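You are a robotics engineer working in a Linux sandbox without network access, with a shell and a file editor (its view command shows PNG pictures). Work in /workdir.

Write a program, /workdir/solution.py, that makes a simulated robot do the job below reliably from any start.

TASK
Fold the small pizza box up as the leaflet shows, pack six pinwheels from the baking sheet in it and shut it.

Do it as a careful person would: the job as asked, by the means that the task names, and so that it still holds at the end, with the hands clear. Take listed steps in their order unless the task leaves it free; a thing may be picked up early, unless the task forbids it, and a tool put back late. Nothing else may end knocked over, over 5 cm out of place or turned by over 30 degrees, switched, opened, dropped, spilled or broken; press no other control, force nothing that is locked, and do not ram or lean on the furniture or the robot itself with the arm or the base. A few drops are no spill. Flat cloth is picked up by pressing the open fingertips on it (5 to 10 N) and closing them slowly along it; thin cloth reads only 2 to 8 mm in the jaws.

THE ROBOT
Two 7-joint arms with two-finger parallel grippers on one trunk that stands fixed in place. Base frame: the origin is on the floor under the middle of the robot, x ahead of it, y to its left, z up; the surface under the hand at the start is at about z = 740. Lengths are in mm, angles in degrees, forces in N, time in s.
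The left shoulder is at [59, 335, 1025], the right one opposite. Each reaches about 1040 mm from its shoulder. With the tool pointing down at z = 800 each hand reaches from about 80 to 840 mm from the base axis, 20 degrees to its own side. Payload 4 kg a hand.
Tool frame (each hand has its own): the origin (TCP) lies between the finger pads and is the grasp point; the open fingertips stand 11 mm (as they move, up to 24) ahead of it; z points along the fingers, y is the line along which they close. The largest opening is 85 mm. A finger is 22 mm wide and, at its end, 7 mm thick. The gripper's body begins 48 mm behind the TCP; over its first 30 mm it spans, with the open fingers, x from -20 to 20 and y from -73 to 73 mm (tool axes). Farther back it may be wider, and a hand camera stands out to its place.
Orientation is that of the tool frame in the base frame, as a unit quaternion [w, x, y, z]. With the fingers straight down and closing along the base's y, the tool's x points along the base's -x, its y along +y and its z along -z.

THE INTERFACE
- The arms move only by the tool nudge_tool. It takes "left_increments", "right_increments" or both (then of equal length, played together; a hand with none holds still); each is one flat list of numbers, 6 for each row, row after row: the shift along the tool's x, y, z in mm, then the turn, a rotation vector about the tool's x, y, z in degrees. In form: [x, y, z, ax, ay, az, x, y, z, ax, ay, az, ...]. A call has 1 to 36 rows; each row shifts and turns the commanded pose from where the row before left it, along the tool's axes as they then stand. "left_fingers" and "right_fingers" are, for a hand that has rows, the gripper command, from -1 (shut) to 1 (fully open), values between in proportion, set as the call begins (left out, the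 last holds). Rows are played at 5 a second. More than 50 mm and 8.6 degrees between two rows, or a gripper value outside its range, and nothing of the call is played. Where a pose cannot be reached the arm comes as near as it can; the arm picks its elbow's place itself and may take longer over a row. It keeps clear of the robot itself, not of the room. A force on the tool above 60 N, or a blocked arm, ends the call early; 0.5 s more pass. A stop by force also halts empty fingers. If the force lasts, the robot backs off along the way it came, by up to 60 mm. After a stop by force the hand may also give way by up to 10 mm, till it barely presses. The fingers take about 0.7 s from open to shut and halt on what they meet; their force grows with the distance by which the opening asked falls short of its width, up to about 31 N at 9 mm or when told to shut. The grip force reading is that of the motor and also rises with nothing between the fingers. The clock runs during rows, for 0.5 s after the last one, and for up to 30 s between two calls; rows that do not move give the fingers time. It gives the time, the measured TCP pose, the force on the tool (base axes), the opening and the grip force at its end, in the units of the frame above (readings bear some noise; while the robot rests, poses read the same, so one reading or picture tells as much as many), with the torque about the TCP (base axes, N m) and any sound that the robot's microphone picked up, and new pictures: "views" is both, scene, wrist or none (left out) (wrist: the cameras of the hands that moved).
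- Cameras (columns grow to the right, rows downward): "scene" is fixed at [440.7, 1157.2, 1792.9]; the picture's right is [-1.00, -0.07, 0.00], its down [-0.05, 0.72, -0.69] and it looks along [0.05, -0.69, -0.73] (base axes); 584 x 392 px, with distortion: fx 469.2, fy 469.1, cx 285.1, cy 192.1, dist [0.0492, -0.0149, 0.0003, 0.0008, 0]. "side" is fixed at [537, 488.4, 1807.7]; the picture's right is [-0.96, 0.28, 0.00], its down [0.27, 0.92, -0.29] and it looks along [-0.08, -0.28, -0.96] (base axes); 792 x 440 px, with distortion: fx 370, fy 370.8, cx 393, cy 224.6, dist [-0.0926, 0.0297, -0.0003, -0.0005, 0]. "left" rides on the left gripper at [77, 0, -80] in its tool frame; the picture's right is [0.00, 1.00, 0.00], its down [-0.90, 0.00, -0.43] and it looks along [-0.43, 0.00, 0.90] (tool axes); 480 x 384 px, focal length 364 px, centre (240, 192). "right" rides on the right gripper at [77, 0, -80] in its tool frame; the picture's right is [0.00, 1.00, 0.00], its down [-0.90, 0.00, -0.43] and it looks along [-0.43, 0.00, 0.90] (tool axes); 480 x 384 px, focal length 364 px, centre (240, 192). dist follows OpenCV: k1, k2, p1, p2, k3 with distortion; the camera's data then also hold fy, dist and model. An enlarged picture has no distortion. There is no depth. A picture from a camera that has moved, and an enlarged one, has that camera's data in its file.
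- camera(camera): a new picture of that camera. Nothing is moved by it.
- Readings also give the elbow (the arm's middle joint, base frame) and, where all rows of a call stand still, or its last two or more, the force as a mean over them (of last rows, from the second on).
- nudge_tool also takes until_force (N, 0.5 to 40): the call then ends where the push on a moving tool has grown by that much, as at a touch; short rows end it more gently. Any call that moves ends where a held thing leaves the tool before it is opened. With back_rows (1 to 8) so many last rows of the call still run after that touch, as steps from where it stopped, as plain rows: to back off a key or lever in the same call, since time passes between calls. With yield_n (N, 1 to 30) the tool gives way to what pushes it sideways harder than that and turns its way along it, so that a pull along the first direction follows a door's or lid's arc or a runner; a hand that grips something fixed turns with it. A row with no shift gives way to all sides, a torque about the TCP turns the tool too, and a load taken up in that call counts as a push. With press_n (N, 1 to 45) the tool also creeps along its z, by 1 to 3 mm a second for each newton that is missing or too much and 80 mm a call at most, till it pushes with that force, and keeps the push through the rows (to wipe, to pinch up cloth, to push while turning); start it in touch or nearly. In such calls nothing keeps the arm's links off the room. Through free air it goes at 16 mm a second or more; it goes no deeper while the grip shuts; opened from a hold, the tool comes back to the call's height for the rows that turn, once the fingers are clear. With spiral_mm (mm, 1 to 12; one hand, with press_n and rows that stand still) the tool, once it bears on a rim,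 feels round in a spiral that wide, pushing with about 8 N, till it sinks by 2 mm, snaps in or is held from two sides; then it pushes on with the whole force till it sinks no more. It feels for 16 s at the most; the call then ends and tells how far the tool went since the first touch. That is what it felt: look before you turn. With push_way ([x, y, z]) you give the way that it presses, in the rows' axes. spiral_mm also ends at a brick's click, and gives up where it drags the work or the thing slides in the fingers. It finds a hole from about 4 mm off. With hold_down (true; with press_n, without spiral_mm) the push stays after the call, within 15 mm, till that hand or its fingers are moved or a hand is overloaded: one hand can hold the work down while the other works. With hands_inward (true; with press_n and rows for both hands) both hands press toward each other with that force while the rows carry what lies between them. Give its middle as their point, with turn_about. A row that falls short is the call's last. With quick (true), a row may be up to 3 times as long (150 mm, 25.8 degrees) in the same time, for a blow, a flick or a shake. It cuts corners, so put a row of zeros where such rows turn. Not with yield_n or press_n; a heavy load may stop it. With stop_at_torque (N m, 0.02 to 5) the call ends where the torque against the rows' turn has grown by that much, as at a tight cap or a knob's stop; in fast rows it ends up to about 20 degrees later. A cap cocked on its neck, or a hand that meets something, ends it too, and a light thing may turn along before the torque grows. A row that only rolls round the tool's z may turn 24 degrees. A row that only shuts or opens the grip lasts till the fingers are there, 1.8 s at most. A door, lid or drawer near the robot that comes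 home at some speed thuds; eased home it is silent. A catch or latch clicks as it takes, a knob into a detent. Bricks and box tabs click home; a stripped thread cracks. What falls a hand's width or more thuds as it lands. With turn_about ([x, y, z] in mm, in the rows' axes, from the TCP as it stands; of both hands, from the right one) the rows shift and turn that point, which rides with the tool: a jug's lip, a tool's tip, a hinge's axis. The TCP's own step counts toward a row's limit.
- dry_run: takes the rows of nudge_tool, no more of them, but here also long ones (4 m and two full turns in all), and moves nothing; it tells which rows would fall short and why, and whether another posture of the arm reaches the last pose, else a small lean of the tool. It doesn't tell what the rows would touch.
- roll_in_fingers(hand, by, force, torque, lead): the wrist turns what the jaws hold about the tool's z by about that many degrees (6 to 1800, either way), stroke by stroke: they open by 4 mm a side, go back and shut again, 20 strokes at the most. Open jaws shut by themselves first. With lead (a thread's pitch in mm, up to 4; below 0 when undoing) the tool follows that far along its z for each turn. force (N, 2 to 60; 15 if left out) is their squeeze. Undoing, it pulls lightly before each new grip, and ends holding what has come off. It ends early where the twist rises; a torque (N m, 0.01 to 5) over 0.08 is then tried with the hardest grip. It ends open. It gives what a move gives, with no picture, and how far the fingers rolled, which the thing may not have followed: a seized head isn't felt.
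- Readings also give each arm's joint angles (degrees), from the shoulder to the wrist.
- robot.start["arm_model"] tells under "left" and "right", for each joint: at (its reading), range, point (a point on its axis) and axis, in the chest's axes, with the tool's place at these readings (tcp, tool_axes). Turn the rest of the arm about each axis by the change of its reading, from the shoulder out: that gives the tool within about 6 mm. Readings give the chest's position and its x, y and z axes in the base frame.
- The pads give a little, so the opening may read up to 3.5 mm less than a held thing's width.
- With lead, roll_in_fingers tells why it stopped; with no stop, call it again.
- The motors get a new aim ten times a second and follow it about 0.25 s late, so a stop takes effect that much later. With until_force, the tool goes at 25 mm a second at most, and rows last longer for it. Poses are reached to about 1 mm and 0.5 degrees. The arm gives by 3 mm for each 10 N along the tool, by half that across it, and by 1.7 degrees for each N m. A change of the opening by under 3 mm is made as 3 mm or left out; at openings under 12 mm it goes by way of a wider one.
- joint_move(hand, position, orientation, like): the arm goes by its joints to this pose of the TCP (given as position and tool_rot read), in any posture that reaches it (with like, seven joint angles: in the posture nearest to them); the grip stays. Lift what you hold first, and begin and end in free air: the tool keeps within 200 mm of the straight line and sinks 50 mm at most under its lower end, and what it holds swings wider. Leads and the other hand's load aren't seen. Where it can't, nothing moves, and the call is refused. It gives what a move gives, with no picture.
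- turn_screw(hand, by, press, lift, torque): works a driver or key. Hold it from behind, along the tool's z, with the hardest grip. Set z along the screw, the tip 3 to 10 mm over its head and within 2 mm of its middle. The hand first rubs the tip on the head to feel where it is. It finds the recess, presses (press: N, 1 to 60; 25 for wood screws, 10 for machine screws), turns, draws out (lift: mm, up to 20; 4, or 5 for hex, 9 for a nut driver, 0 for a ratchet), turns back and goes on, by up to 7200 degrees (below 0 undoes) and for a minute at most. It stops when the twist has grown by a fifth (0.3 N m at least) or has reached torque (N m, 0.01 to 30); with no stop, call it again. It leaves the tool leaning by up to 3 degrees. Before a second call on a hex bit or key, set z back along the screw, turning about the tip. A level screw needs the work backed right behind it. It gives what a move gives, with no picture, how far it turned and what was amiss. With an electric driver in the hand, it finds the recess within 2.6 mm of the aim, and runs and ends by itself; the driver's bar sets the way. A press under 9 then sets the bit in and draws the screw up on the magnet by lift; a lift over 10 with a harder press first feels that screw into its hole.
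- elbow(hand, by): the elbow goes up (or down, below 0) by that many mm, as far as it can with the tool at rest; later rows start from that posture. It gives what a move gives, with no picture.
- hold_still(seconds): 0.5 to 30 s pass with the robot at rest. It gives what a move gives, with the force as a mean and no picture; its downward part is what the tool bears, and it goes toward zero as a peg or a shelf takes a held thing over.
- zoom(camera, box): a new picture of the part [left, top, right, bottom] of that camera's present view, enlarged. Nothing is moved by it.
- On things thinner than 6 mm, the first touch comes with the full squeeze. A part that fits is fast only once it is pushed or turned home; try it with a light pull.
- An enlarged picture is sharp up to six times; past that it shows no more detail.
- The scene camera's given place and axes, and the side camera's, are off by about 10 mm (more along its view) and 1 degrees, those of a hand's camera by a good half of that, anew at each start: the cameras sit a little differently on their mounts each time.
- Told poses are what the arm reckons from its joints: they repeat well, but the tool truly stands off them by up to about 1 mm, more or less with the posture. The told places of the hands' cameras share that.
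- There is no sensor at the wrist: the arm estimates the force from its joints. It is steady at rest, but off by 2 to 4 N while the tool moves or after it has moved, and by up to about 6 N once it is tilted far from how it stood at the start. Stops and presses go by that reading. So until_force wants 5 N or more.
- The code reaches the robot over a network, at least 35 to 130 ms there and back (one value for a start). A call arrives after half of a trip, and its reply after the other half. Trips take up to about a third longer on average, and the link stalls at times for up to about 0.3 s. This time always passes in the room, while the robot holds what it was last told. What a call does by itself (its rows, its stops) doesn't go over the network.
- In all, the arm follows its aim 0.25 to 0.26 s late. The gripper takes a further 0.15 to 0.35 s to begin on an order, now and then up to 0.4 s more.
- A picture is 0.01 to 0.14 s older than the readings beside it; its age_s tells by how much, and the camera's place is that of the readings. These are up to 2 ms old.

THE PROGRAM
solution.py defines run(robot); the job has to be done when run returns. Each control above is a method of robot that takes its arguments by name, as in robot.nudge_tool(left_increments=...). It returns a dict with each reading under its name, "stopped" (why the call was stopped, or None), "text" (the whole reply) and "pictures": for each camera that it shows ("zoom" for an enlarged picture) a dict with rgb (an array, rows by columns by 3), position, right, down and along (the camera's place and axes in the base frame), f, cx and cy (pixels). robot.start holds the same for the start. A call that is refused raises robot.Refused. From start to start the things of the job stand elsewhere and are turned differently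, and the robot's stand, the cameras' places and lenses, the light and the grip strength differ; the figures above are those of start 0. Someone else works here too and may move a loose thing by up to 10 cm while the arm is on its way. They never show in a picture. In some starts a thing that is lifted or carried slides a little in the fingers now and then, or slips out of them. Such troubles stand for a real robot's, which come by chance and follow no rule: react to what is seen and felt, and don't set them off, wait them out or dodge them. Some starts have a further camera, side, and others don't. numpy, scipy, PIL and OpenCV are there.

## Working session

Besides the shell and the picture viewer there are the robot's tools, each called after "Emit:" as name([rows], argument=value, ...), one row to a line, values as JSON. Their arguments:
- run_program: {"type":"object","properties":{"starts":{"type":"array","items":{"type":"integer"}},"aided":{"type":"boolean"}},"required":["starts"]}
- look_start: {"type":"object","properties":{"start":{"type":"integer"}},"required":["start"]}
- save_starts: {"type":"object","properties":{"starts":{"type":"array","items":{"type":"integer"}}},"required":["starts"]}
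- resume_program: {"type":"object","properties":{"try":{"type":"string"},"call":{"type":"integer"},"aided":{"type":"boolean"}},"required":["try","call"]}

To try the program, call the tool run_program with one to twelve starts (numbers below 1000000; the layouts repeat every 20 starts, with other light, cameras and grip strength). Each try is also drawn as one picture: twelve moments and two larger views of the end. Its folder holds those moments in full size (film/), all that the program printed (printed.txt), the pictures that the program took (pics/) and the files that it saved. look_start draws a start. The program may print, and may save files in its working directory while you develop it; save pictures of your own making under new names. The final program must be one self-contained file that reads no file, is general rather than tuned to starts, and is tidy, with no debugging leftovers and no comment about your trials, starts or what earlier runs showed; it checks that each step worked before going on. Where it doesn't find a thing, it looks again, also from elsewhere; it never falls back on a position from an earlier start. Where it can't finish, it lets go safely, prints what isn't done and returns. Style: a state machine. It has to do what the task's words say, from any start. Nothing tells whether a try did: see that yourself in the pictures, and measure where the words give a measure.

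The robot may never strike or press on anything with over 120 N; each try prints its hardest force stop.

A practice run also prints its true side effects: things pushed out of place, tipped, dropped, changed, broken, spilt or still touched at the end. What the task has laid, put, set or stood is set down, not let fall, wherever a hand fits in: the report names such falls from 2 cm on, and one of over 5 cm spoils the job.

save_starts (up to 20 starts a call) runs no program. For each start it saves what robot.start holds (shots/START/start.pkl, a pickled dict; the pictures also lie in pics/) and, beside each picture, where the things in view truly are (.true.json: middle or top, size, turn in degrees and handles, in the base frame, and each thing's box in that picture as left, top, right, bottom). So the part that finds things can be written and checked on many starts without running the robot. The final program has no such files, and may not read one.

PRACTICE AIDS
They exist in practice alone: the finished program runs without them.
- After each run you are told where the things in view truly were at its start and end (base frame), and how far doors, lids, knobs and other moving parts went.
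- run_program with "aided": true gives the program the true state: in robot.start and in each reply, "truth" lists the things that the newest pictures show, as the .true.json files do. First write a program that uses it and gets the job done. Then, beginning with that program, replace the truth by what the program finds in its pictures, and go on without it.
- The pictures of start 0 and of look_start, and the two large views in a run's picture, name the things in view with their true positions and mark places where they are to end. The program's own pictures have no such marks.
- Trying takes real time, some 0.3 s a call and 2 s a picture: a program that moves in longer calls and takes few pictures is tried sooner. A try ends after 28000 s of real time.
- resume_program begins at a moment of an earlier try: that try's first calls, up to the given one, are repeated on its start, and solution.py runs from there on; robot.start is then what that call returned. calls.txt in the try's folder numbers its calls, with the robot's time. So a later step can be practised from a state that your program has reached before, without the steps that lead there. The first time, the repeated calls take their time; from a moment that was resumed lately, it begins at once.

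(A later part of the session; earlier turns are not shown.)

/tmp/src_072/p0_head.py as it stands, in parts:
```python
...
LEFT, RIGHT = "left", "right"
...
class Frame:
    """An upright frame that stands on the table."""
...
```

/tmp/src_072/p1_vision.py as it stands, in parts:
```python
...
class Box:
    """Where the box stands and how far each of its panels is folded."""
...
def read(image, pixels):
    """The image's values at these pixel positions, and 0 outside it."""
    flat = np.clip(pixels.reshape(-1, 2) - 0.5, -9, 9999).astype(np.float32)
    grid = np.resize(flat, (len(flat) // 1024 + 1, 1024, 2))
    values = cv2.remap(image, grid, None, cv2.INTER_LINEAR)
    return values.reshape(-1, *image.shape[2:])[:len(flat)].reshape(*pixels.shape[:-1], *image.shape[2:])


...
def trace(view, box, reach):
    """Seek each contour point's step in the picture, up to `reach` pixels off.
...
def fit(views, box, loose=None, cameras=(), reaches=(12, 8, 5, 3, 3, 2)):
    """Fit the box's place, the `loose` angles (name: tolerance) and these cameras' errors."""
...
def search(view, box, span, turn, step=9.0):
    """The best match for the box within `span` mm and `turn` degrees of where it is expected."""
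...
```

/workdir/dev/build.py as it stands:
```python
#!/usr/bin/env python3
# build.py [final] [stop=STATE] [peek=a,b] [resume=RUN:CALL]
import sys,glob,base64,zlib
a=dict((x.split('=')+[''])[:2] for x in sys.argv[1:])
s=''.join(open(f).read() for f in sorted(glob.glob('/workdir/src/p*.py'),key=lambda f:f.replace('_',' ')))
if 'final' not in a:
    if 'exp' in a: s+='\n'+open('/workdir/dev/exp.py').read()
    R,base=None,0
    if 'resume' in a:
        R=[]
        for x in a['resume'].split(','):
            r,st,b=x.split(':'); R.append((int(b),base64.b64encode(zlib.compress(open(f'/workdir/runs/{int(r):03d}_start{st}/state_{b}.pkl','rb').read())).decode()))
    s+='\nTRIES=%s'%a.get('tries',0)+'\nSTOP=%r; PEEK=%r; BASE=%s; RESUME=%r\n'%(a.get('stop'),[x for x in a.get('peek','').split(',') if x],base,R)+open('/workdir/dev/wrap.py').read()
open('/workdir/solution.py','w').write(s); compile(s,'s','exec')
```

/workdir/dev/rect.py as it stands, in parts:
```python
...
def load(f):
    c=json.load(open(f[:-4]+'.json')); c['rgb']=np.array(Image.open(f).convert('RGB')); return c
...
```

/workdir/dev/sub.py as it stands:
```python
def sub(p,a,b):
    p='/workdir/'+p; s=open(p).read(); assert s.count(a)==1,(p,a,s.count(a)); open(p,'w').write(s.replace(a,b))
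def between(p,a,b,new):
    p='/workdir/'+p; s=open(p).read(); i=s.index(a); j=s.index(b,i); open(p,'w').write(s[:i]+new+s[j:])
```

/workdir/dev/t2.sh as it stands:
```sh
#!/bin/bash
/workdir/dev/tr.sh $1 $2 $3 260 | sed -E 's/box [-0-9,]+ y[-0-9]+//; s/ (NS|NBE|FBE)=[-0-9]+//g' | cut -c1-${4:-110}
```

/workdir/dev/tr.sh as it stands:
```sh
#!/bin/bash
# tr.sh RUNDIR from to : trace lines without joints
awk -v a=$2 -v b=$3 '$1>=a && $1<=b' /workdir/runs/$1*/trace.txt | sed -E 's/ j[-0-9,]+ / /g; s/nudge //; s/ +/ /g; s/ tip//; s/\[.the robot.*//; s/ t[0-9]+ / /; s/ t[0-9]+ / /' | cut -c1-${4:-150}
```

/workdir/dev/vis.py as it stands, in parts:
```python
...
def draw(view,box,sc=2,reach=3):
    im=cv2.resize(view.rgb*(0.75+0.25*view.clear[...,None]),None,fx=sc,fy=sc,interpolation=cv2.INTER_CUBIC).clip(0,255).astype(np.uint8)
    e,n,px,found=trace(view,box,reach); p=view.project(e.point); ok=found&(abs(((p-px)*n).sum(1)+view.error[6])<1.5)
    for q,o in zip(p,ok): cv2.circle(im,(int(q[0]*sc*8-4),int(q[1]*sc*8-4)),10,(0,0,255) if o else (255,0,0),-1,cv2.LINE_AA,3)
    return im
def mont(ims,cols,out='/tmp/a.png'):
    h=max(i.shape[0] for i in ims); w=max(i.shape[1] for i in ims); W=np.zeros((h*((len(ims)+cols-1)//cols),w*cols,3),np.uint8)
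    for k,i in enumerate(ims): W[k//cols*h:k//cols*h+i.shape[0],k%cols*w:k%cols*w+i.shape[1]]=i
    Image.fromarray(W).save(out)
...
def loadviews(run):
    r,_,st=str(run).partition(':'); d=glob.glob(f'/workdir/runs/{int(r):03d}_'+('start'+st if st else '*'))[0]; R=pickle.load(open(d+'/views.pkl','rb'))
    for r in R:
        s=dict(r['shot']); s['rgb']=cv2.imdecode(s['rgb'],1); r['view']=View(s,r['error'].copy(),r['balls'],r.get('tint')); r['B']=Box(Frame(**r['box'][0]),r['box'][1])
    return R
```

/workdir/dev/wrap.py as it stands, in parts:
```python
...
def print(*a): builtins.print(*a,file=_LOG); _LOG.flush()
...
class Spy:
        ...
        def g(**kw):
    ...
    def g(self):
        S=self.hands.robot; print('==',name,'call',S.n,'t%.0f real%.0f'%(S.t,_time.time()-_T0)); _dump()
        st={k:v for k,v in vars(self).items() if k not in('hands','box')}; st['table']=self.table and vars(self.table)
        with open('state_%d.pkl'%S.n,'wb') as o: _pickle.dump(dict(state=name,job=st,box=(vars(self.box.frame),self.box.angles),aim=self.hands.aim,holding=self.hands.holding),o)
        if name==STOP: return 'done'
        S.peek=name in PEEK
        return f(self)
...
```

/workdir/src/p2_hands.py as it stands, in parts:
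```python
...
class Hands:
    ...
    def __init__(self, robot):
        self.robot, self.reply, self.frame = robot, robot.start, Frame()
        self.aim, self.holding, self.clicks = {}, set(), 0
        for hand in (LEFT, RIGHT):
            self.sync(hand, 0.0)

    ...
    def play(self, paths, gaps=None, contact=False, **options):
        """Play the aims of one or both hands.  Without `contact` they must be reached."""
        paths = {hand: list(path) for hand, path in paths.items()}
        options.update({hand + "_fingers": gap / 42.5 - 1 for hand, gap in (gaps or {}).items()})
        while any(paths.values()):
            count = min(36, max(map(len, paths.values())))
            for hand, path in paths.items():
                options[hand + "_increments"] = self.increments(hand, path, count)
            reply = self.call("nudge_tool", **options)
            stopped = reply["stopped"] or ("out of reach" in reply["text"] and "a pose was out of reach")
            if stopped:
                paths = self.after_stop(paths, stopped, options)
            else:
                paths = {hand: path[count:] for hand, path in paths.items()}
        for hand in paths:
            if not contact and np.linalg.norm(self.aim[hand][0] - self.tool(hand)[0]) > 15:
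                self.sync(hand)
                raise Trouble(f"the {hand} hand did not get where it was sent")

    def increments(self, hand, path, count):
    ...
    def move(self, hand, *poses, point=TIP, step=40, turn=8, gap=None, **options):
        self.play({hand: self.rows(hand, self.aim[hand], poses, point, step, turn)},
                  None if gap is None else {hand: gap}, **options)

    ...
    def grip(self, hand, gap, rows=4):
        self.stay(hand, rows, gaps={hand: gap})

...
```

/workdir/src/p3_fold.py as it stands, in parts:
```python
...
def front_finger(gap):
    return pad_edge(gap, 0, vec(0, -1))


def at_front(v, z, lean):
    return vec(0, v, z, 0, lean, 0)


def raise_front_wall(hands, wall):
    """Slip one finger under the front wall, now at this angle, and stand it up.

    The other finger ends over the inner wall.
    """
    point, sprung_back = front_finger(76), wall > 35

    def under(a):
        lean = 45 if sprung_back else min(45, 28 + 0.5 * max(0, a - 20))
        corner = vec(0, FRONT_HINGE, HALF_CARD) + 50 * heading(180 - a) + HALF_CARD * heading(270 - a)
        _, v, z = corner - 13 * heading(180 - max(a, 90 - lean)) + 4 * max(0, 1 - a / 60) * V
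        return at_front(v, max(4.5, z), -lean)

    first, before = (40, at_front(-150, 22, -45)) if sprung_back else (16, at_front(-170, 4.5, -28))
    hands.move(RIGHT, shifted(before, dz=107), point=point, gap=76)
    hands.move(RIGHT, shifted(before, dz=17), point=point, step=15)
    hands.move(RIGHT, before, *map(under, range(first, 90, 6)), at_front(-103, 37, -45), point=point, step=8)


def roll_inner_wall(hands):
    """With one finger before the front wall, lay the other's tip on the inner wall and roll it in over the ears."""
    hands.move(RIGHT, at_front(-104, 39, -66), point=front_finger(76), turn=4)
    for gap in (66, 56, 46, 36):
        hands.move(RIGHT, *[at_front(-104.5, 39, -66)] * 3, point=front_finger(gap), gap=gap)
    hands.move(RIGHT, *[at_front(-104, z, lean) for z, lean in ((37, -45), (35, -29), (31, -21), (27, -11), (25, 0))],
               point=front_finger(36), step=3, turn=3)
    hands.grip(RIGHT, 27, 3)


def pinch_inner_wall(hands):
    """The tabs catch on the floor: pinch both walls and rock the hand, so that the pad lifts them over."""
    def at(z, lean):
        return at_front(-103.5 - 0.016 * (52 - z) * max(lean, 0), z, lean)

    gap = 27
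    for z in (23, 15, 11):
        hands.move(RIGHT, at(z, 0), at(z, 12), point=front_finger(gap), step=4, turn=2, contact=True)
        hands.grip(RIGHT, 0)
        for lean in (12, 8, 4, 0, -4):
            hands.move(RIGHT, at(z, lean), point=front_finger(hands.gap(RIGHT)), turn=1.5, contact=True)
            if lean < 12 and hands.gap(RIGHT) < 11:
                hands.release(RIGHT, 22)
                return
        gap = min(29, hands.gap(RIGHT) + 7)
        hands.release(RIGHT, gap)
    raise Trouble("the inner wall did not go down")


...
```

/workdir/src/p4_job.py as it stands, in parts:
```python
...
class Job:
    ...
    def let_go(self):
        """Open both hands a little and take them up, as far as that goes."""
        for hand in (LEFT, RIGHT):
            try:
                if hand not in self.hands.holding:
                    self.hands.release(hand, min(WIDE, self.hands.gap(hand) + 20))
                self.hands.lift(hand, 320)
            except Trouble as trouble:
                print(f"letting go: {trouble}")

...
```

```bash
cd /workdir && cat runs/074_start36/log.txt; cat dev/vis.py
```

```text
== roll_front_wall call 201 t0 real0
roll_front_wall: the right hand did not get where it was sent
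letting go: the right hand did not get where it was sent
 v0 c218 l 0.42 0.90 422.8 246.9 1.5 d(3 -47 -0) FW=54/50 WT=60/15 IW=49/2
 v1 c221 l 0.41 0.87 422.4 244.6 1.4 d(2 -49 -1) FW=59/50 WT=62/15 IW=58/2
 v2 c224 l 0.35 0.99 421.6 251.3 1.3 d(2 -43 -1) WT=54/15 IW=51/2
lift_front_wall: the box could not be made out
Not done: lift front wall and the steps after it.
end call 229 t459 real61
import json,glob,sys,time
from PIL import Image
for _p in ('p0_head','p1_vision'): exec(open(f'/workdir/src/{_p}.py').read())
def loadpic(f):
    c=json.load(open(f[:-4]+'.json')); c['rgb']=np.array(Image.open(f).convert('RGB')); return c
def draw(view,box,sc=2,reach=3):
    im=cv2.resize(view.rgb*(0.75+0.25*view.clear[...,None]),None,fx=sc,fy=sc,interpolation=cv2.INTER_CUBIC).clip(0,255).astype(np.uint8)
    e,n,px,found=trace(view,box,reach); p=view.project(e.point); ok=found&(abs(((p-px)*n).sum(1)+view.error[6])<1.5)
    for q,o in zip(p,ok): cv2.circle(im,(int(q[0]*sc*8-4),int(q[1]*sc*8-4)),10,(0,0,255) if o else (255,0,0),-1,cv2.LINE_AA,3)
    return im
def mont(ims,cols,out='/tmp/a.png'):
    h=max(i.shape[0] for i in ims); w=max(i.shape[1] for i in ims); W=np.zeros((h*((len(ims)+cols-1)//cols),w*cols,3),np.uint8)
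    for k,i in enumerate(ims): W[k//cols*h:k//cols*h+i.shape[0],k%cols*w:k%cols*w+i.shape[1]]=i
    Image.fromarray(W).save(out)
import pickle
def loadviews(run):
    r,_,st=str(run).partition(':'); d=glob.glob(f'/workdir/runs/{int(r):03d}_'+('start'+st if st else '*'))[0]; R=pickle.load(open(d+'/views.pkl','rb'))
    for r in R:
        s=dict(r['shot']); s['rgb']=cv2.imdecode(s['rgb'],1); r['view']=View(s,r['error'].copy(),r['balls'],r.get('tint')); r['B']=Box(Frame(**r['box'][0]),r['box'][1])
    return R
```

```bash
cd /workdir && cat > /tmp/a.py <<'E'
exec(open('dev/vis.py').read())
R=loadviews('74:36'); ims=[]
for r in R[:2]:
    v=r['view']; B=r['B']; print(B.frame,{k:round(a) for k,a in B.angles.items()})
    s=search(v,B,135,36); print(s.frame)
    loose={n:2.0 for n,a in B.angles.items() if a}
    f=fit([v],s,loose,reaches=(12,8,5)); f=fit([v],f.box,loose,reaches=(8,5,3,3,2)); print(f.box.frame,f.share)
    t=Box(Frame(420,292.5,2),B.angles); g=fit([v],t,loose,reaches=(5,3,2)); print(g.box.frame,g.share,{k:round(a,2) for k,a in g.panel_shares.items()})
    ims+=[draw(v,f.box,1),draw(v,g.box,1)]
mont(ims,2)
E
python3 /tmp/a.py
```

```text
Frame(x=np.float64(421.1631769382793), y=np.float64(253.50463139148152), yaw=np.float64(1.5292514501956438), z=740.0) {'far side': 83, 'far front ear': 80, 'far back ear': 0, 'near side': 84, 'near front ear': 79, 'near back ear': -4, 'wall top': 57, 'front wall': 51, 'inner wall': 50}
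Frame(x=np.float64(421.1631769382793), y=np.float64(244.50463139148152), yaw=np.float64(1.5292514501956438), z=740.0)
Frame(x=np.float64(422.80969562832496), y=np.float64(249.8114010068386), yaw=np.float64(1.5453179270266078), z=740.0) 0.41450777202072536
Frame(x=np.float64(421.314131650539), y=np.float64(293.12767486985575), yaw=np.float64(1.4615143893446025), z=740.0) 0.4474885844748858 {'front wall': np.float64(1.0), 'wall top': np.float64(0.0), 'inner wall': np.float64(0.12), 'near side': np.float64(0.9), 'near back ear': np.float64(0.72), 'near wing': np.float64(1.0), 'far back ear': np.float64(0.11)}
Frame(x=np.float64(421.1631769382793), y=np.float64(253.50463139148152), yaw=np.float64(1.5292514501956438), z=740.0) {'far side': 83, 'far front ear': 80, 'far back ear': 0, 'near side': 84, 'near front ear': 79, 'near back ear': -4, 'wall top': 57, 'front wall': 51, 'inner wall': 50}
Frame(x=np.float64(448.1631769382793), y=np.float64(343.50463139148155), yaw=np.float64(-1.4707485498043562), z=740.0)
Frame(x=np.float64(440.58534638102674), y=np.float64(340.1144379034793), yaw=np.float64(1.7361557231425946), z=740.0) 0.4083333333333333
Frame(x=np.float64(421.41621246120076), y=np.float64(292.37321698170695), yaw=np.float64(1.4639816340933827), z=740.0) 0.5159235668789809 {'wall top': np.float64(0.0), 'inner wall': np.float64(0.1), 'near side': np.float64(1.0), 'near back ear': np.float64(0.61), 'near wing': np.float64(1.0)}
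```

View /tmp/a.png

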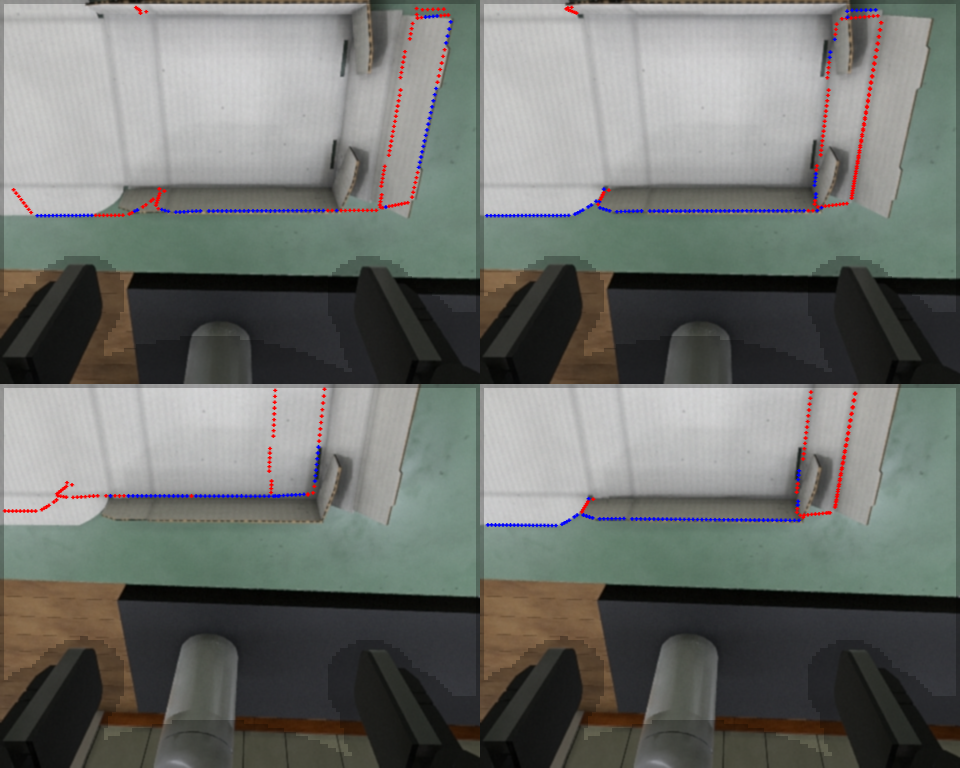

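```bash
cd /workdir && python3 - <<'E'
import re,glob,pickle,numpy as np
for d in sorted(glob.glob('runs/06[89]_*')+glob.glob('runs/07[12]*')):
    last=None; out=[]
    for l in open(d+'/trace.txt'):
        m=re.search(r'box (-?\d+),(-?\d+),(-?\d+) y(-?\d+)',l)
        if m:
            p=np.array([int(x) for x in m.groups()])
            if last is not None and np.linalg.norm(p[:2]-last[:2])>15:
                z=re.search(r'tip \S+ \S+ (\S+)',l)
                out.append('%s:%d(z%s)'%(l.split()[0],np.linalg.norm(p[:2]-last[:2]),z.group(1).split('.')[0] if z else '?'))
            last=p
    R=pickle.load(open(d+'/views.pkl','rb')); first=[]; mv=[]
    for r in R:
        for p in r['P']:
            c=np.array(p['centre'][:2])
            if c[1]<60 and c[2-1] is not None and p['centre'][2]<760:
                if not first or min(np.linalg.norm(c-f) for f in first)>8: first.append(c)
    print(d[5:],' '.join(out),'pinwheel places',len(first))
E
```

```text
068_start0 24:53(z2) 42:25(z2) 280:103(z23) pinwheel places 6
068_start15 24:147(z2) 33:44(z2) 43:34(z0) 51:60(z3) 266:100(z24) pinwheel places 6
068_start2 24:66(z2) 34:34(z1) 42:63(z2) 272:44(z198) 273:20(z202) 275:99(z24) pinwheel places 6
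068_start6 24:145(z2) 236:26(z198) 239:100(z24) pinwheel places 6
069_start1 24:29(z2) pinwheel places 6
069_start3 24:99(z2) 33:54(z2) pinwheel places 10
069_start4 24:90(z2) 280:34(z198) 281:17(z202) 283:100(z24) pinwheel places 6
069_start5 24:63(z2) 257:103(z23) pinwheel places 7
069_start8 24:30(z3) 34:15(z0) 42:48(z2) 309:101(z24) pinwheel places 6
069_start9 25:22(z0) 33:66(z2) 273:101(z24) pinwheel places 6
071_start11 28:26(z2) 45:46(z3) 278:26(z198) 279:16(z202) 281:101(z24) pinwheel places 6
071_start3 27:27(z2) 37:17(z1) 45:25(z2) 274:99(z24) pinwheel places 6
072_start21 27:30(z2) 274:100(z25) pinwheel places 6
072_start30 27:18(z2) 37:36(z1) 45:30(z2) 63:35(z2) 288:29(z198) 289:16(z202) 291:100(z24) pinwheel places 6
072_start33 27:59(z2) 37:18(z0) pinwheel places 6
072_start34 36:18(z2) 294:99(z24) pinwheel places 6
072_start36 27:23(z2) 37:18(z0) 45:21(z2) 305:102(z23) pinwheel places 7
072_start37 27:30(z2) 270:100(z25) pinwheel places 6
072_start38 27:59(z3) 263:30(z197) 264:17(z202) 266:101(z23) pinwheel places 6
072_start39 27:35(z2) 268:28(z198) 269:18(z202) 271:102(z23) pinwheel places 6
```

```bash
cd /workdir && python3 - <<'E'
import re,glob,pickle,numpy as np
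for d in ['runs/069_start3','runs/069_start5','runs/072_start36']:
    R=pickle.load(open(d+'/views.pkl','rb')); first=[]
    print(d)
    for r in R:
        for p in r['P']:
            c=np.array(p['centre'][:2])
            if c[1]<60 and p['centre'][2]<760:
                if not first or min(np.linalg.norm(c-f) for f in first)>8: first.append(c); print(' ',r['n'],p['centre'],end='')
    print()
E
sed -n '/== pack/,$p' runs/072_start36/log.txt | cut -c1-140
```

```text
runs/069_start3
  5 [489.0, -175.0, 755.0]  5 [465.0, -99.0, 755.0]  5 [442.0, -22.0, 755.0]  5 [414.0, -198.0, 755.0]  5 [367.0, -45.0, 755.0]  5 [391.0, -122.0, 755.0]  29 [490.0, -185.0, 755.0]  29 [469.0, -108.0, 755.0]  29 [449.0, -30.0, 755.0]  29 [374.0, -50.0, 755.0]
runs/069_start5
  5 [494.0, -196.0, 755.0]  5 [664.0, -143.0, 755.0]  5 [548.0, -253.0, 755.0]  5 [610.0, -86.0, 755.0]  5 [552.0, -141.0, 755.0]  5 [606.0, -198.0, 755.0]  325 [541.0, -169.0, 755.0]
runs/072_start36
  5 [541.0, -100.0, 755.0]  5 [434.0, -69.0, 755.0]  5 [501.0, -30.0, 755.0]  5 [514.0, -208.0, 755.0]  5 [474.0, -138.0, 755.0]  5 [581.0, -169.0, 755.0]  373 [487.0, -56.0, 755.0]
== pack call 363 t744 real1107
 v45 c367 l 0.85 0.35 424.4 152.5 1.1 d(1 -2 0)
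 pw1/3 pw6/2 pw2/3 v48 c378 l 0.84 0.35 424.4 152.6 1.1 d(1 -1 0)
 pw0/0 pw6/2 pw3/2 H v52 c401 l 0.79 0.51 424.7 152.5 1.3 d(2 -2 0)
 H v54 c411 l 0.85 0.35 424.4 152.7 1.1 d(1 -1 0)
 pw1/1 pw5/2 pw1/1 H v58 c433 l 0.84 0.45 424.3 152.7 1.1 d(1 -1 0)
 H v60 c443 l 0.84 0.35 424.4 152.7 1.1 d(1 -1 0)
 pw2/1 pw4/2 pw2/3 H v64 c461 l 0.84 0.39 424.1 152.7 1.0 d(1 -1 0)
 H v66 c471 l 0.83 0.35 424.4 152.6 1.1 d(1 -1 0)
 pw3/2 pw3/2 pw1/2 H v70 c489 l 0.82 0.40 424.5 152.6 1.2 d(1 -1 0)
 H v72 c499 l 0.83 0.35 424.3 152.7 1.1 d(1 -1 0)
 pw4/2 pw2/2 pw2/2 H v76 c517 l 0.80 0.39 424.2 152.7 1.1 d(1 -1 0)
 H v78 c527 l 0.82 0.35 424.3 152.7 1.1 d(1 -1 0)
 pw5/2 pw1/1 pw1/1 H v82 c550 l 0.83 0.39 424.2 152.7 1.1 d(1 -1 0)
 H v84 c560 l 0.79 0.36 424.2 152.7 1.1 d(1 -1 0)
== shut_wings call 560 t971 real1304
 v85 c564 l 0.81 0.54 424.7 152.0 1.2 d(2 -2 0) BW=29/?
 v86 c578 r 0.98 0.34 425.1 142.2 1.2 d(1 0 0) LID=63/63 NW=88/87 FW=91/87
== shut_flap call 578 t1013 real1360
  stop 589 stopped in row 3 (right hand): the held thing left the tool; the commanded pose is now the measured one
== check call 601 t1064 real1439
 v88 shut 0.68 424.9 141.7 1.0 d(1 -0 -0) LID=90/92
The box is folded, packed with six pinwheels and shut.
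end call 610 t1085 real1454
```

```bash
cd /workdir && python3 - <<'E'
exec(open('dev/sub.py').read())
sub('src/p3_fold.py','lean = 45 if sprung_back else min(45, 28 + 0.5 * max(0, a - 20))','lean = 45 if sprung_back else min(45, 10 + 0.7 * max(0, a - 20))')
sub('src/p3_fold.py','return at_front(v, max(4.5, z), -lean)','return at_front(v, max(3, z), -lean)')
sub('src/p3_fold.py','(16, at_front(-170, 4.5, -28))','(10, at_front(-171, 3, -10))')
# the hand that was at work lets go first
sub('src/p2_hands.py','''        self.aim, self.holding, self.clicks = {}, set(), 0
''','''        self.aim, self.holding, self.clicks, self.moved_last = {}, set(), 0, RIGHT
''')
sub('src/p2_hands.py','''                options[hand + "_increments"] = self.increments(hand, path, count)
''','''                options[hand + "_increments"] = self.increments(hand, path, count)
                self.moved_last = hand
''')
sub('src/p4_job.py','''        """Open both hands a little and take them up, as far as that goes."""
        for hand in (LEFT, RIGHT):
''','''        """Open both hands a little and take them up, as far as that goes; first the one that was at work."""
        for hand in sorted((LEFT, RIGHT), key=lambda hand: hand != self.hands.moved_last):
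''')
E
python3 dev/build.py exp tries=1 stop=lock_front_wall resume=72:33:192,72:36:201
```

```text
(no output)
```

Emit:
resume_program(try="072_start36", call=201, aided=true)

```text
start 36: the program ran to its end; ended at 451 s after 31 calls; force stops 0; side effects: pizzabox is still touched; picture: runs/075_start36/film.png
truly, at the start (base frame, mm): small pizza box middle [397.0, 259.0, 741.0], turned 13.0 degrees; pinwheel middle [541.0, -100.0, 755.0], turned 34.0 degrees; small pizza box inside top [396.0, 261.0, 743.0], turned 13.0 degrees; pinwheel middle [434.0, -69.0, 755.0], turned -49.0 degrees; pinwheel middle [501.0, -30.0, 755.0], turned -105.0 degrees; pinwheel middle [514.0, -208.0, 755.0], turned -52.0 degrees; pinwheel middle [474.0, -138.0, 755.0], turned -160.0 degrees; pinwheel middle [581.0, -169.0, 755.0], turned -171.0 degrees; small pizza box right front ear middle [543.0, 163.0, 741.0], turned to -0.0 degrees (shut 90.0, open 0.0); small pizza box right side middle [515.0, 287.0, 741.0], turned to 0.0 degrees (shut 90.0, open 0.0); small pizza box front wall middle [425.0, 136.0, 741.0], turned to -0.0 degrees (shut 90.0, open 0.0); small pizza box wall top middle [431.0, 109.0, 741.0], turned to -0.0 degrees (shut 90.0, open 0.0); pizza box leaflet middle [711.0, 352.0, 873.0], turned -90.0 degrees; small pizza box inner wall middle [438.0, 83.0, 741.0], turned to 0.0 degrees (shut 90.0, open 0.0); small pizza box right back ear middle [486.0, 409.0, 741.0], turned to 0.0 degrees (shut 90.0, open 0.0); small pizza box back wall middle [368.0, 382.0, 741.0], turned to -0.0 degrees (shut 90.0, open 0.0)
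truly, at the end (base frame, mm): small pizza box middle [420.0, 253.0, 741.0], turned 2.0 degrees; small pizza box inside top [420.0, 255.0, 743.0], turned 2.0 degrees; pinwheel middle [434.0, -69.0, 755.0], turned -49.0 degrees; pinwheel middle [501.0, -30.0, 755.0], turned -105.0 degrees; pinwheel middle [514.0, -208.0, 755.0], turned -52.0 degrees; pinwheel middle [474.0, -138.0, 755.0], turned -160.0 degrees; pinwheel middle [581.0, -169.0, 755.0], turned -171.0 degrees; small pizza box inner wall middle [423.0, 159.0, 768.0], turned to 100.7 degrees (shut 90.0, open 0.0); small pizza box front wall middle [423.0, 152.0, 766.0], turned to 89.5 degrees (shut 90.0, open 0.0); small pizza box wall top middle [423.0, 155.0, 791.0], turned to 78.3 degrees (shut 90.0, open 0.0); small pizza box right side middle [517.0, 256.0, 766.0], turned to 88.7 degrees (shut 90.0, open 0.0); small pizza box left front ear middle [355.0, 153.0, 767.0], turned to 89.6 degrees (shut 90.0, open 0.0); small pizza box back wall middle [417.0, 380.0, 741.0], turned to 0.0 degrees (shut 90.0, open 0.0); small pizza box left side middle [323.0, 251.0, 766.0], turned to 88.8 degrees (shut 90.0, open 0.0); small pizza box left back ear middle [320.0, 376.0, 766.0], turned to -1.0 degrees (shut 90.0, open 0.0); small pizza box lid middle [414.0, 501.0, 742.0], turned to -0.0 degrees (shut 90.0, open 0.0)
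truly, parts that move: small pizza box right front ear turns from 90 (shut) to 0 (open) degrees: -0 at the start, -0 to 97.2 on the way, 89.6 at the end; small pizza box right side turns from 90 (shut) to 0 (open) degrees: 0 at the start, 0 to 90.7 on the way, 88.7 at the end; small pizza box front wall turns from 90 (shut) to 0 (open) degrees: -0 at the start, -0 to 90.8 on the way, 89.5 at the end; small pizza box wall top turns from 90 (shut) to 0 (open) degrees: -0 at the start, -0 to 98.6 on the way, 78.3 at the end; small pizza box inner wall turns from 90 (shut) to 0 (open) degrees: 0 at the start, 0 to 109.8 on the way, 100.7 at the end; small pizza box right back ear turns from 90 (shut) to 0 (open) degrees: 0 at the start, 0 to 0 on the way, 0 at the end; small pizza box back wall turns from 90 (shut) to 0 (open) degrees: -0 at the start, -0 to -0 on the way, 0 at the end; small pizza box left side turns from 90 (shut) to 0 (open) degrees: 83.3 at the start, 80.2 to 90.7 on the way, 88.8 at the end
```

```bash
cd /workdir && dev/t2.sh 075_start36 202 240 110 | sed -E 's/ (NFE)=[0-9]+//g'
```

```text
202 r 0.1 -132.4 106.5 F -3 -0 -0 g76.0 f0 e1  FS=83 IW=4 WT=56 FW=17 FFE=80 
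203 r 0.5 -132.0 16.6 F -1 1 -0 g76.0 f0 e1  IW=4 WT=56 FW=17 FS=83 FFE=80 
204 r 0.1 -70.9 58.9 F -3 -6 -3 g77.2 f3 e2  IW=4 WT=54 FW=85 FS=81 FFE=90 
205 r 0.6 -80.7 70.9 F -6 -4 -4 g76.8 f2 e2  IW=4 WT=52 FW=85 FS=81 FFE=90 
206 r 0.8 -86.0 66.7 F -4 -3 -4 g66.7 f1 e1  WT=52 IW=4 FW=84 FS=81 FFE=88 
207 r 0.8 -89.5 63.5 F -3 -3 -5 g56.9 f1 e1  WT=52 IW=4 FW=85 FS=81 FFE=90 
208 r 0.8 -93.7 59.3 F -4 -3 -4 g46.4 f2 e1  WT=52 IW=4 FW=85 FS=81 FFE=89 
209 r 0.8 -96.8 55.6 F -5 -2 -3 g37.1 f1 e1  WT=52 IW=4 FW=85 FS=81 FFE=90 
210 r 0.7 -93.3 52.1 F -4 -1 1 g36.7 f1 e1  WT=52 IW=5 FW=86 FS=81 FFE=91 
211 r 0.9 -91.8 49.7 F -2 -1 -0 g37.1 f2 e3  WT=55 IW=11 FW=88 FS=82 FFE=94 
212 r 0.8 -90.8 41.1 F -3 -1 -0 g37.1 f1 e1  WT=80 IW=10 FW=86 FS=87 FFE=92 
213 r 0.9 -88.3 36.7 F -3 -2 4 g37.1 f2 e3  WT=88 FW=91 IW=12 FS=90 FFE=97 
214 r 0.8 -84.8 30.4 F -1 0 5 g37.1 f1 e4  WT=98 IW=16 FW=91 FS=91 FFE=93 
215 r 0.6 -84.7 25.8 F -3 0 5 g37.1 f1 e3  WT=99 IW=30 FW=91 FS=91 FFE=91 
216 r 0.7 -87.5 25.7 F -3 -2 7 g30.8 f8 e3  WT=98 IW=38 FW=90 FS=91 FFE=90 
217 r 0.3 -92.3 21.3 F 1 2 -0 g28.9 f5 e3  WT=98 IW=53 FW=90 FS=91 FFE=90 ['stopped in row 8 (right han
218 r -0.0 -94.3 20.9 F -0 3 3 g28.5 f4 e2  WT=98 IW=58 FW=90 FS=91 FFE=90 
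219 r -0.0 -94.5 21.0 F 0 2 4 g27.3 f17 e2  WT=96 IW=61 FW=90 FS=90 FFE=90 
220 r -0.0 -94.5 21.0 F 0 2 4 g27.3 f17 e2  WT=96 IW=61 FW=90 FS=90 FFE=90 
221 r -0.1 -93.9 21.8 F -0 -1 2 g24.6 f16 e1  WT=96 IW=62 FW=90 FS=90 FFE=90 
222 r 0.1 -93.2 22.8 F -1 -2 2 g21.4 f20 e1  WT=95 IW=62 FW=90 FS=90 FFE=90 
223 r 0.2 -94.0 23.3 F -0 -1 3 g19.5 f16 e1  WT=94 IW=65 FW=89 FS=90 FFE=90 
224 r 0.2 -94.4 23.8 F 1 -2 3 g18.3 f21 e1  WT=94 IW=66 FW=89 FS=90 FFE=90 
225 r -0.7 -93.0 25.6 F 0 3 0 g26.1 f1 e2  WT=94 IW=54 FW=88 FS=90 FFE=90 
226 r -0.1 -95.2 14.7 F 1 4 5 g29.6 f8 e4  IW=66 WT=94 FW=89 FFE=90 FS=90 
227 r -0.0 -96.8 15.8 F -0 -2 8 g25.0 f16 e4  IW=88 WT=78 FW=90 FFE=90 FS=89 
228 r -0.0 -96.9 15.8 F -0 -2 8 g25.0 f16 e4  IW=89 WT=77 FW=90 FFE=90 FS=89 
229 r -0.1 -97.2 15.2 F -3 -5 8 g20.7 f16 e3  IW=98 WT=72 FW=90 FFE=90 FS=89 
230 r -0.3 -99.2 15.0 F -2 -8 7 g11.3 f20 e4  IW=110 WT=70 FW=90 FFE=90 FS=89 
231 r -0.2 -98.6 14.9 F -0 -2 4 g9.4 f17 e1  IW=110 WT=71 FW=90 FFE=90 FS=89 
232 r 0.3 -98.1 13.1 F -1 -1 -0 g22.2 f0 e2  IW=101 FW=90 WT=78 FFE=90 FS=89 
```

```bash
cd /workdir && python3 - <<'E'
exec(open('dev/sub.py').read())
sub('src/p3_fold.py','''    hands.move(RIGHT, *[at_front(-104, z, lean) for z, lean in ((37, -45), (35, -29), (31, -21), (27, -11), (25, 0))],
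               point=front_finger(36), step=3, turn=3)
''','''    swing = (-105, 35, -46), (-105.5, 30, -38), (-106, 24, -31), (-104.5, 21, -18), (-104, 22, 0)
    hands.move(RIGHT, *[at_front(*pose) for pose in swing], point=front_finger(36), step=3, turn=3)
''')
sub('src/p3_fold.py','for z in (23, 15, 11):','for z in (16, 13, 11):')
E
cat > dev/exp.py <<'E'
def roll_inner_wall(hands):
    hands.move(RIGHT, at_front(-104, 39, -66), point=front_finger(76), turn=4)
    for gap in (66, 56, 46, 36):
        hands.move(RIGHT, *[at_front(-104.5, 39, -66)] * 3, point=front_finger(gap), gap=gap)
    for v,z,lean in ((-105, 35, -46), (-105.5, 30, -38), (-106, 24, -31), (-104.5, 21, -18), (-104, 22, 0)):
        hands.move(RIGHT, at_front(v, z, lean), point=front_finger(36), step=3, turn=3, contact=True)
    hands.grip(RIGHT, 27, 3)
E
python3 dev/build.py exp tries=1 stop=fold_back_ears resume=72:33:192,72:36:201
```

```text
(no output)
```

Emit:
resume_program(try="072_start36", call=201, aided=true)

```text
start 36: the program ran to its end; ended at 457 s after 33 calls; force stops 0; side effects: pizzabox is still touched; picture: runs/076_start36/film.png
truly, at the start (base frame, mm): small pizza box middle [397.0, 259.0, 741.0], turned 13.0 degrees; pinwheel middle [541.0, -100.0, 755.0], turned 34.0 degrees; small pizza box inside top [396.0, 261.0, 743.0], turned 13.0 degrees; pinwheel middle [434.0, -69.0, 755.0], turned -49.0 degrees; pinwheel middle [501.0, -30.0, 755.0], turned -105.0 degrees; pinwheel middle [514.0, -208.0, 755.0], turned -52.0 degrees; pinwheel middle [474.0, -138.0, 755.0], turned -160.0 degrees; pinwheel middle [581.0, -169.0, 755.0], turned -171.0 degrees; small pizza box right front ear middle [543.0, 163.0, 741.0], turned to -0.0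 degrees (shut 90.0, open 0.0); small pizza box right side middle [515.0, 287.0, 741.0], turned to 0.0 degrees (shut 90.0, open 0.0); small pizza box front wall middle [425.0, 136.0, 741.0], turned to -0.0 degrees (shut 90.0, open 0.0); small pizza box wall top middle [431.0, 109.0, 741.0], turned to -0.0 degrees (shut 90.0, open 0.0); pizza box leaflet middle [711.0, 352.0, 873.0], turned -90.0 degrees; small pizza box inner wall middle [438.0, 83.0, 741.0], turned to 0.0 degrees (shut 90.0, open 0.0); small pizza box right back ear middle [486.0, 409.0, 741.0], turned to 0.0 degrees (shut 90.0, open 0.0); small pizza box back wall middle [368.0, 382.0, 741.0], turned to -0.0 degrees (shut 90.0, open 0.0)
truly, at the end (base frame, mm): small pizza box middle [420.0, 253.0, 741.0], turned 2.0 degrees; small pizza box inside top [420.0, 255.0, 743.0], turned 2.0 degrees; pinwheel middle [434.0, -69.0, 755.0], turned -49.0 degrees; pinwheel middle [501.0, -30.0, 755.0], turned -105.0 degrees; pinwheel middle [514.0, -208.0, 755.0], turned -52.0 degrees; pinwheel middle [474.0, -138.0, 755.0], turned -160.0 degrees; pinwheel middle [581.0, -169.0, 755.0], turned -171.0 degrees; small pizza box wall top middle [423.0, 155.0, 790.0], turned to 93.8 degrees (shut 90.0, open 0.0); small pizza box right side middle [517.0, 256.0, 766.0], turned to 89.7 degrees (shut 90.0, open 0.0); small pizza box front wall middle [423.0, 152.0, 766.0], turned to 89.4 degrees (shut 90.0, open 0.0); small pizza box inner wall middle [423.0, 159.0, 766.0], turned to 85.4 degrees (shut 90.0, open 0.0); small pizza box back wall middle [417.0, 380.0, 741.0], turned to 0.0 degrees (shut 90.0, open 0.0); small pizza box left front ear middle [356.0, 153.0, 766.0], turned to 89.6 degrees (shut 90.0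, open 0.0); small pizza box left side middle [324.0, 251.0, 766.0], turned to 89.7 degrees (shut 90.0, open 0.0); small pizza box left back ear middle [320.0, 376.0, 766.0], turned to -1.0 degrees (shut 90.0, open 0.0); small pizza box lid middle [414.0, 501.0, 742.0], turned to -0.0 degrees (shut 90.0, open 0.0)
truly, parts that move: small pizza box right front ear turns from 90 (shut) to 0 (open) degrees: -0 at the start, -0 to 97.2 on the way, 89.6 at the end; small pizza box right side turns from 90 (shut) to 0 (open) degrees: 0 at the start, 0 to 90.7 on the way, 89.7 at the end; small pizza box front wall turns from 90 (shut) to 0 (open) degrees: -0 at the start, -0 to 90.8 on the way, 89.4 at the end; small pizza box wall top turns from 90 (shut) to 0 (open) degrees: -0 at the start, -0 to 98.6 on the way, 93.8 at the end; small pizza box inner wall turns from 90 (shut) to 0 (open) degrees: 0 at the start, 0 to 107.9 on the way, 85.4 at the end; small pizza box right back ear turns from 90 (shut) to 0 (open) degrees: 0 at the start, 0 to 0 on the way, 0 at the end; small pizza box back wall turns from 90 (shut) to 0 (open) degrees: -0 at the start, -0 to -0 on the way, 0 at the end; small pizza box left side turns from 90 (shut) to 0 (open) degrees: 83.3 at the start, 80.2 to 90.9 on the way, 89.7 at the end
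```

Emit:
resume_program(try="072_start33", call=192, aided=true)

```text
start 33: the program ran to its end; ended at 449 s after 31 calls; force stops 0; side effects: pizzabox is still touched; picture: runs/077_start33/film.png
truly, at the start (base frame, mm): small pizza box middle [397.0, 183.0, 741.0], turned -15.0 degrees; pinwheel middle [413.0, -204.0, 755.0], turned -120.0 degrees; small pizza box inside top [398.0, 184.0, 743.0], turned -15.0 degrees; pinwheel middle [347.0, -159.0, 755.0], turned 35.0 degrees; pinwheel middle [480.0, -249.0, 755.0], turned 101.0 degrees; pinwheel middle [391.0, -95.0, 755.0], turned 154.0 degrees; pinwheel middle [457.0, -139.0, 755.0], turned 47.0 degrees; pinwheel middle [523.0, -184.0, 755.0], turned 157.0 degrees; small pizza box right side middle [515.0, 152.0, 741.0], turned to 0.0 degrees (shut 90.0, open 0.0); small pizza box right back ear middle [546.0, 274.0, 741.0], turned to 0.0 degrees (shut 90.0, open 0.0); pizza box leaflet middle [768.0, 178.0, 873.0], turned -85.0 degrees; baking sheet middle [435.0, -172.0, 744.0], turned 56.0 degrees; small pizza box right front ear middle [482.0, 29.0, 741.0], turned to -0.0 degrees (shut 90.0, open 0.0); small pizza box back wall middle [429.0, 305.0, 741.0], turned to -0.0 degrees (shut 90.0, open 0.0); small pizza box front wall middle [365.0, 60.0, 741.0], turned to -0.0 degrees (shut 90.0, open 0.0); small pizza box wall top middle [358.0, 34.0, 741.0], turned to -0.0 degrees (shut 90.0, open 0.0)
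truly, at the end (base frame, mm): small pizza box middle [443.0, 187.0, 741.0], turned -2.0 degrees; pinwheel middle [413.0, -204.0, 755.0], turned -120.0 degrees; small pizza box inside top [443.0, 189.0, 743.0], turned -2.0 degrees; pinwheel middle [347.0, -159.0, 755.0], turned 35.0 degrees; pinwheel middle [480.0, -249.0, 755.0], turned 101.0 degrees; pinwheel middle [391.0, -95.0, 755.0], turned 154.0 degrees; pinwheel middle [457.0, -139.0, 755.0], turned 47.0 degrees; pinwheel middle [523.0, -184.0, 755.0], turned 157.0 degrees; small pizza box wall top middle [441.0, 88.0, 790.0], turned to 90.8 degrees (shut 90.0, open 0.0); small pizza box right side middle [540.0, 184.0, 766.0], turned to 89.4 degrees (shut 90.0, open 0.0); small pizza box inner wall middle [441.0, 92.0, 766.0], turned to 88.3 degrees (shut 90.0, open 0.0); small pizza box front wall middle [440.0, 85.0, 766.0], turned to 89.4 degrees (shut 90.0, open 0.0); small pizza box back wall middle [447.0, 313.0, 741.0], turned to 0.0 degrees (shut 90.0, open 0.0); small pizza box left front ear middle [373.0, 90.0, 766.0], turned to 89.6 degrees (shut 90.0, open 0.0); small pizza box right back ear middle [544.0, 310.0, 766.0], turned to -0.7 degrees (shut 90.0, open 0.0); small pizza box right front ear middle [508.0, 87.0, 766.0], turned to 89.6 degrees (shut 90.0, open 0.0)
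truly, parts that move: small pizza box right side turns from 90 (shut) to 0 (open) degrees: 0 at the start, 0 to 140.5 on the way, 89.4 at the end; small pizza box right back ear turns from 90 (shut) to 0 (open) degrees: 0 at the start, -12.4 to 0 on the way, -0.7 at the end; small pizza box right front ear turns from 90 (shut) to 0 (open) degrees: -0 at the start, -12.5 to 133.8 on the way, 89.6 at the end; small pizza box back wall turns from 90 (shut) to 0 (open) degrees: -0 at the start, -0 to -0 on the way, 0 at the end; small pizza box front wall turns from 90 (shut) to 0 (open) degrees: -0 at the start, -0 to 90.8 on the way, 89.4 at the end; small pizza box wall top turns from 90 (shut) to 0 (open) degrees: -0 at the start, -0 to 98.9 on the way, 90.8 at the end; small pizza box inner wall turns from 90 (shut) to 0 (open) degrees: 0 at the start, -1 to 110.2 on the way, 88.3 at the end; small pizza box left front ear turns from 90 (shut) to 0 (open) degrees: -0 at the start, -14 to 137 on the way, 89.6 at the end
```

```bash
cd /workdir && dev/t2.sh 076_start36 209 240 100 | sed -E 's/ (NFE|FS)=[0-9]+//g';  dev/t2.sh 077_start33 194 240 100 | sed -E 's/ (NFE|FS)=[0-9]+//g'
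```

```text
209 r 0.7 -97.0 54.8 F -4 -6 -5 g37.1 f2 e1  WT=52 IW=4 FW=85 FFE=89 
210 r 0.7 -90.7 50.1 F -3 -1 2 g37.1 f2 e3  WT=54 IW=9 FW=90 FFE=96 
211 r 0.8 -89.8 42.3 F -3 1 1 g36.7 f2 e2  WT=76 IW=10 FW=88 FFE=95 
212 r 0.8 -88.7 36.6 F -2 -1 7 g37.4 f2 e4  WT=87 FW=91 IW=11 FFE=97 
213 r 1.2 -84.7 30.1 F -2 -0 6 g37.1 f2 e5  WT=98 IW=16 FW=91 FFE=93 
214 r 1.4 -85.0 25.4 F -1 -1 8 g35.5 f2 e5  WT=99 IW=31 FW=91 FFE=92 
215 r 1.4 -87.6 25.5 F -4 -4 8 g30.4 f9 e5  WT=98 IW=38 FW=90 FFE=91 
216 r 1.1 -89.4 19.7 F -1 -0 0 g28.9 f2 e8  WT=98 IW=49 FW=90 FFE=90 ['stopped in row 5
217 r 1.0 -93.4 17.8 F 0 2 -1 g28.9 f3 e6  WT=98 IW=58 FW=90 FFE=90 ['stopped in row 5 
218 r 0.8 -94.2 18.0 F -1 4 8 g29.2 f3 e6  WT=98 IW=59 FW=90 FFE=90 
219 r 0.9 -94.6 18.2 F -2 2 9 g28.1 f17 e6  WT=92 IW=66 FW=90 FFE=90 
220 r 0.6 -95.2 18.6 F -1 2 9 g26.5 f17 e6  WT=86 IW=75 FW=90 FFE=90 
221 r 0.4 -96.1 18.8 F -1 -5 9 g20.3 f18 e5  WT=76 IW=91 FW=90 FFE=90 
222 r 0.6 -97.2 18.8 F -1 -4 5 g14.0 f16 e4  WT=69 IW=105 FW=90 FFE=90 
223 r 0.8 -98.5 18.4 F 2 -3 4 g9.4 f11 e3  WT=72 IW=108 FW=90 FFE=90 
224 r 0.3 -98.9 18.7 F 1 -1 1 g21.4 f0 e3  WT=77 IW=102 FW=90 FFE=90 
225 r -0.8 -96.3 15.5 F 0 -0 -0 g21.4 f0 e4  WT=78 IW=101 FW=90 FFE=90 
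226 r -1.2 -96.6 5.1 F 1 -0 -1 g21.4 f0 e4  IW=101 FW=90 WT=78 FFE=90 
227 r -0.5 -98.7 5.5 F -1 -3 0 g9.4 f20 e3  IW=101 FW=90 WT=79 FFE=90 
228 r -0.4 -98.3 5.3 F 1 -0 -1 g22.2 f0 e3  IW=99 FW=90 WT=80 FFE=90 
229 r -0.5 -96.2 75.3 F -2 2 -0 g22.2 f0 e2  WT=80 IW=99 FW=90 FFE=90 
230 r -0.2 -96.5 74.7 F -1 2 -1 g0.0 f15 e2  WT=80 IW=99 FW=90 FFE=90 
231 r 0.0 -95.4 59.0 F -0 1 -0 g0.0 f15 e2  WT=80 IW=99 FW=90 FFE=90 
232 r -0.4 -94.2 51.4 F -6 -5 20 g0.0 f15 e8  WT=88 IW=92 FW=91 FFE=91 ['heard: click, 
233 r -0.4 -93.9 50.5 F -9 -9 34 g0.0 f15 e9  WT=94 IW=85 FW=91 FFE=90 
234 r -0.4 -95.8 88.7 F -1 1 -3 g0.0 f15 e30  WT=94 FW=89 IW=85 FFE=90 
194 r 1.3 -131.3 17.4 F -1 0 2 g76.3 f0 e1  WT=56 FW=18 FFE=79 
195 r 1.0 -70.2 58.3 F -3 -3 2 g77.2 f3 e2  WT=45 FW=86 FFE=90 
196 r 1.8 -81.0 70.7 F -1 -4 2 g76.9 f1 e2  WT=45 FW=85 FFE=89 
197 r 1.8 -85.8 66.8 F -2 -3 1 g66.3 f2 e2  WT=45 FW=85 FFE=89 
198 r 1.6 -89.9 63.3 F -1 -4 2 g57.4 f1 e2  WT=45 FW=85 FFE=89 
199 r 1.2 -93.7 58.4 F -2 -3 1 g46.8 f1 e1  WT=46 FW=85 FFE=89 
200 r 1.3 -97.1 54.7 F -2 -3 1 g36.0 f1 e2  WT=46 FW=85 FFE=89 
201 r 1.1 -90.9 50.3 F 0 -2 6 g36.3 f2 e3  WT=56 IW=7 FW=90 FFE=98 
202 r 0.8 -90.0 41.9 F -2 -1 5 g36.0 f1 e2  WT=80 IW=7 FW=88 FFE=96 
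203 r 0.8 -88.5 36.7 F -2 -2 11 g36.3 f2 e5  WT=89 FW=91 IW=10 FFE=97 
204 r 1.7 -84.8 30.1 F -1 -1 8 g36.3 f2 e5  WT=98 IW=17 FW=91 FFE=94 
205 r 2.0 -84.5 24.9 F 0 -1 6 g36.3 f2 e5  WT=99 IW=31 FW=91 FFE=93 
206 r 1.9 -88.0 25.3 F -3 -5 8 g30.1 f8 e5  WT=98 IW=40 FW=91 FFE=92 
207 r 2.0 -89.7 20.1 F -2 -0 2 g27.9 f4 e9  WT=98 IW=50 FW=90 FFE=91 ['stopped in row 4
208 r 1.2 -94.0 18.3 F -1 2 8 g29.4 f7 e6  WT=98 IW=58 FW=90 FFE=90 
209 r 1.4 -100.8 20.2 F -5 -11 15 g14.3 f27 e8  WT=70 IW=110 FW=90 FFE=90 
210 r 1.5 -100.8 20.0 F -0 1 7 g14.3 f29 e6  WT=70 IW=110 FW=90 FFE=90 
211 r 1.3 -100.1 19.5 F -1 -3 8 g12.7 f26 e5  WT=70 IW=110 FW=90 FFE=90 
212 r 1.3 -99.1 19.0 F -2 -1 8 g10.8 f20 e3  WT=70 IW=110 FW=90 FFE=90 
213 r 0.1 -99.7 19.1 F -0 2 1 g22.3 f0 e3  WT=77 IW=102 FW=90 FFE=90 
214 r -1.8 -97.5 15.7 F -1 0 3 g22.3 f0 e4  WT=77 IW=102 FW=90 FFE=90 
215 r -0.6 -98.1 4.5 F -1 2 1 g22.3 f0 e4  IW=101 FW=90 WT=78 FFE=90 
216 r -1.5 -98.6 4.4 F -0 -1 2 g9.3 f29 e4  IW=102 FW=90 WT=79 FFE=90 
217 r -1.3 -98.3 4.1 F -1 -0 3 g22.0 f0 e4  IW=100 FW=90 WT=79 FFE=90 
218 r 0.2 -98.7 75.9 F 0 -0 1 g22.0 f0 e1  WT=79 IW=100 FW=90 FFE=90 
219 r 0.5 -98.4 75.2 F -1 1 0 g0.0 f23 e0  WT=79 IW=100 FW=90 FFE=90 
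220 r 0.6 -98.1 59.8 F -2 -1 2 g0.0 f22 e1  WT=79 IW=100 FW=90 FFE=90 
221 r 0.3 -96.1 51.8 F -3 -5 20 g0.0 f20 e7  WT=85 IW=94 FW=90 FFE=91 ['heard: click, c
222 r 0.4 -96.1 51.3 F -6 -9 34 g0.0 f20 e8  WT=91 IW=88 FW=91 FFE=90 
223 r 0.0 -97.6 92.2 F -0 1 2 g0.0 f22 e27  WT=91 IW=88 FW=89 FFE=90 
```

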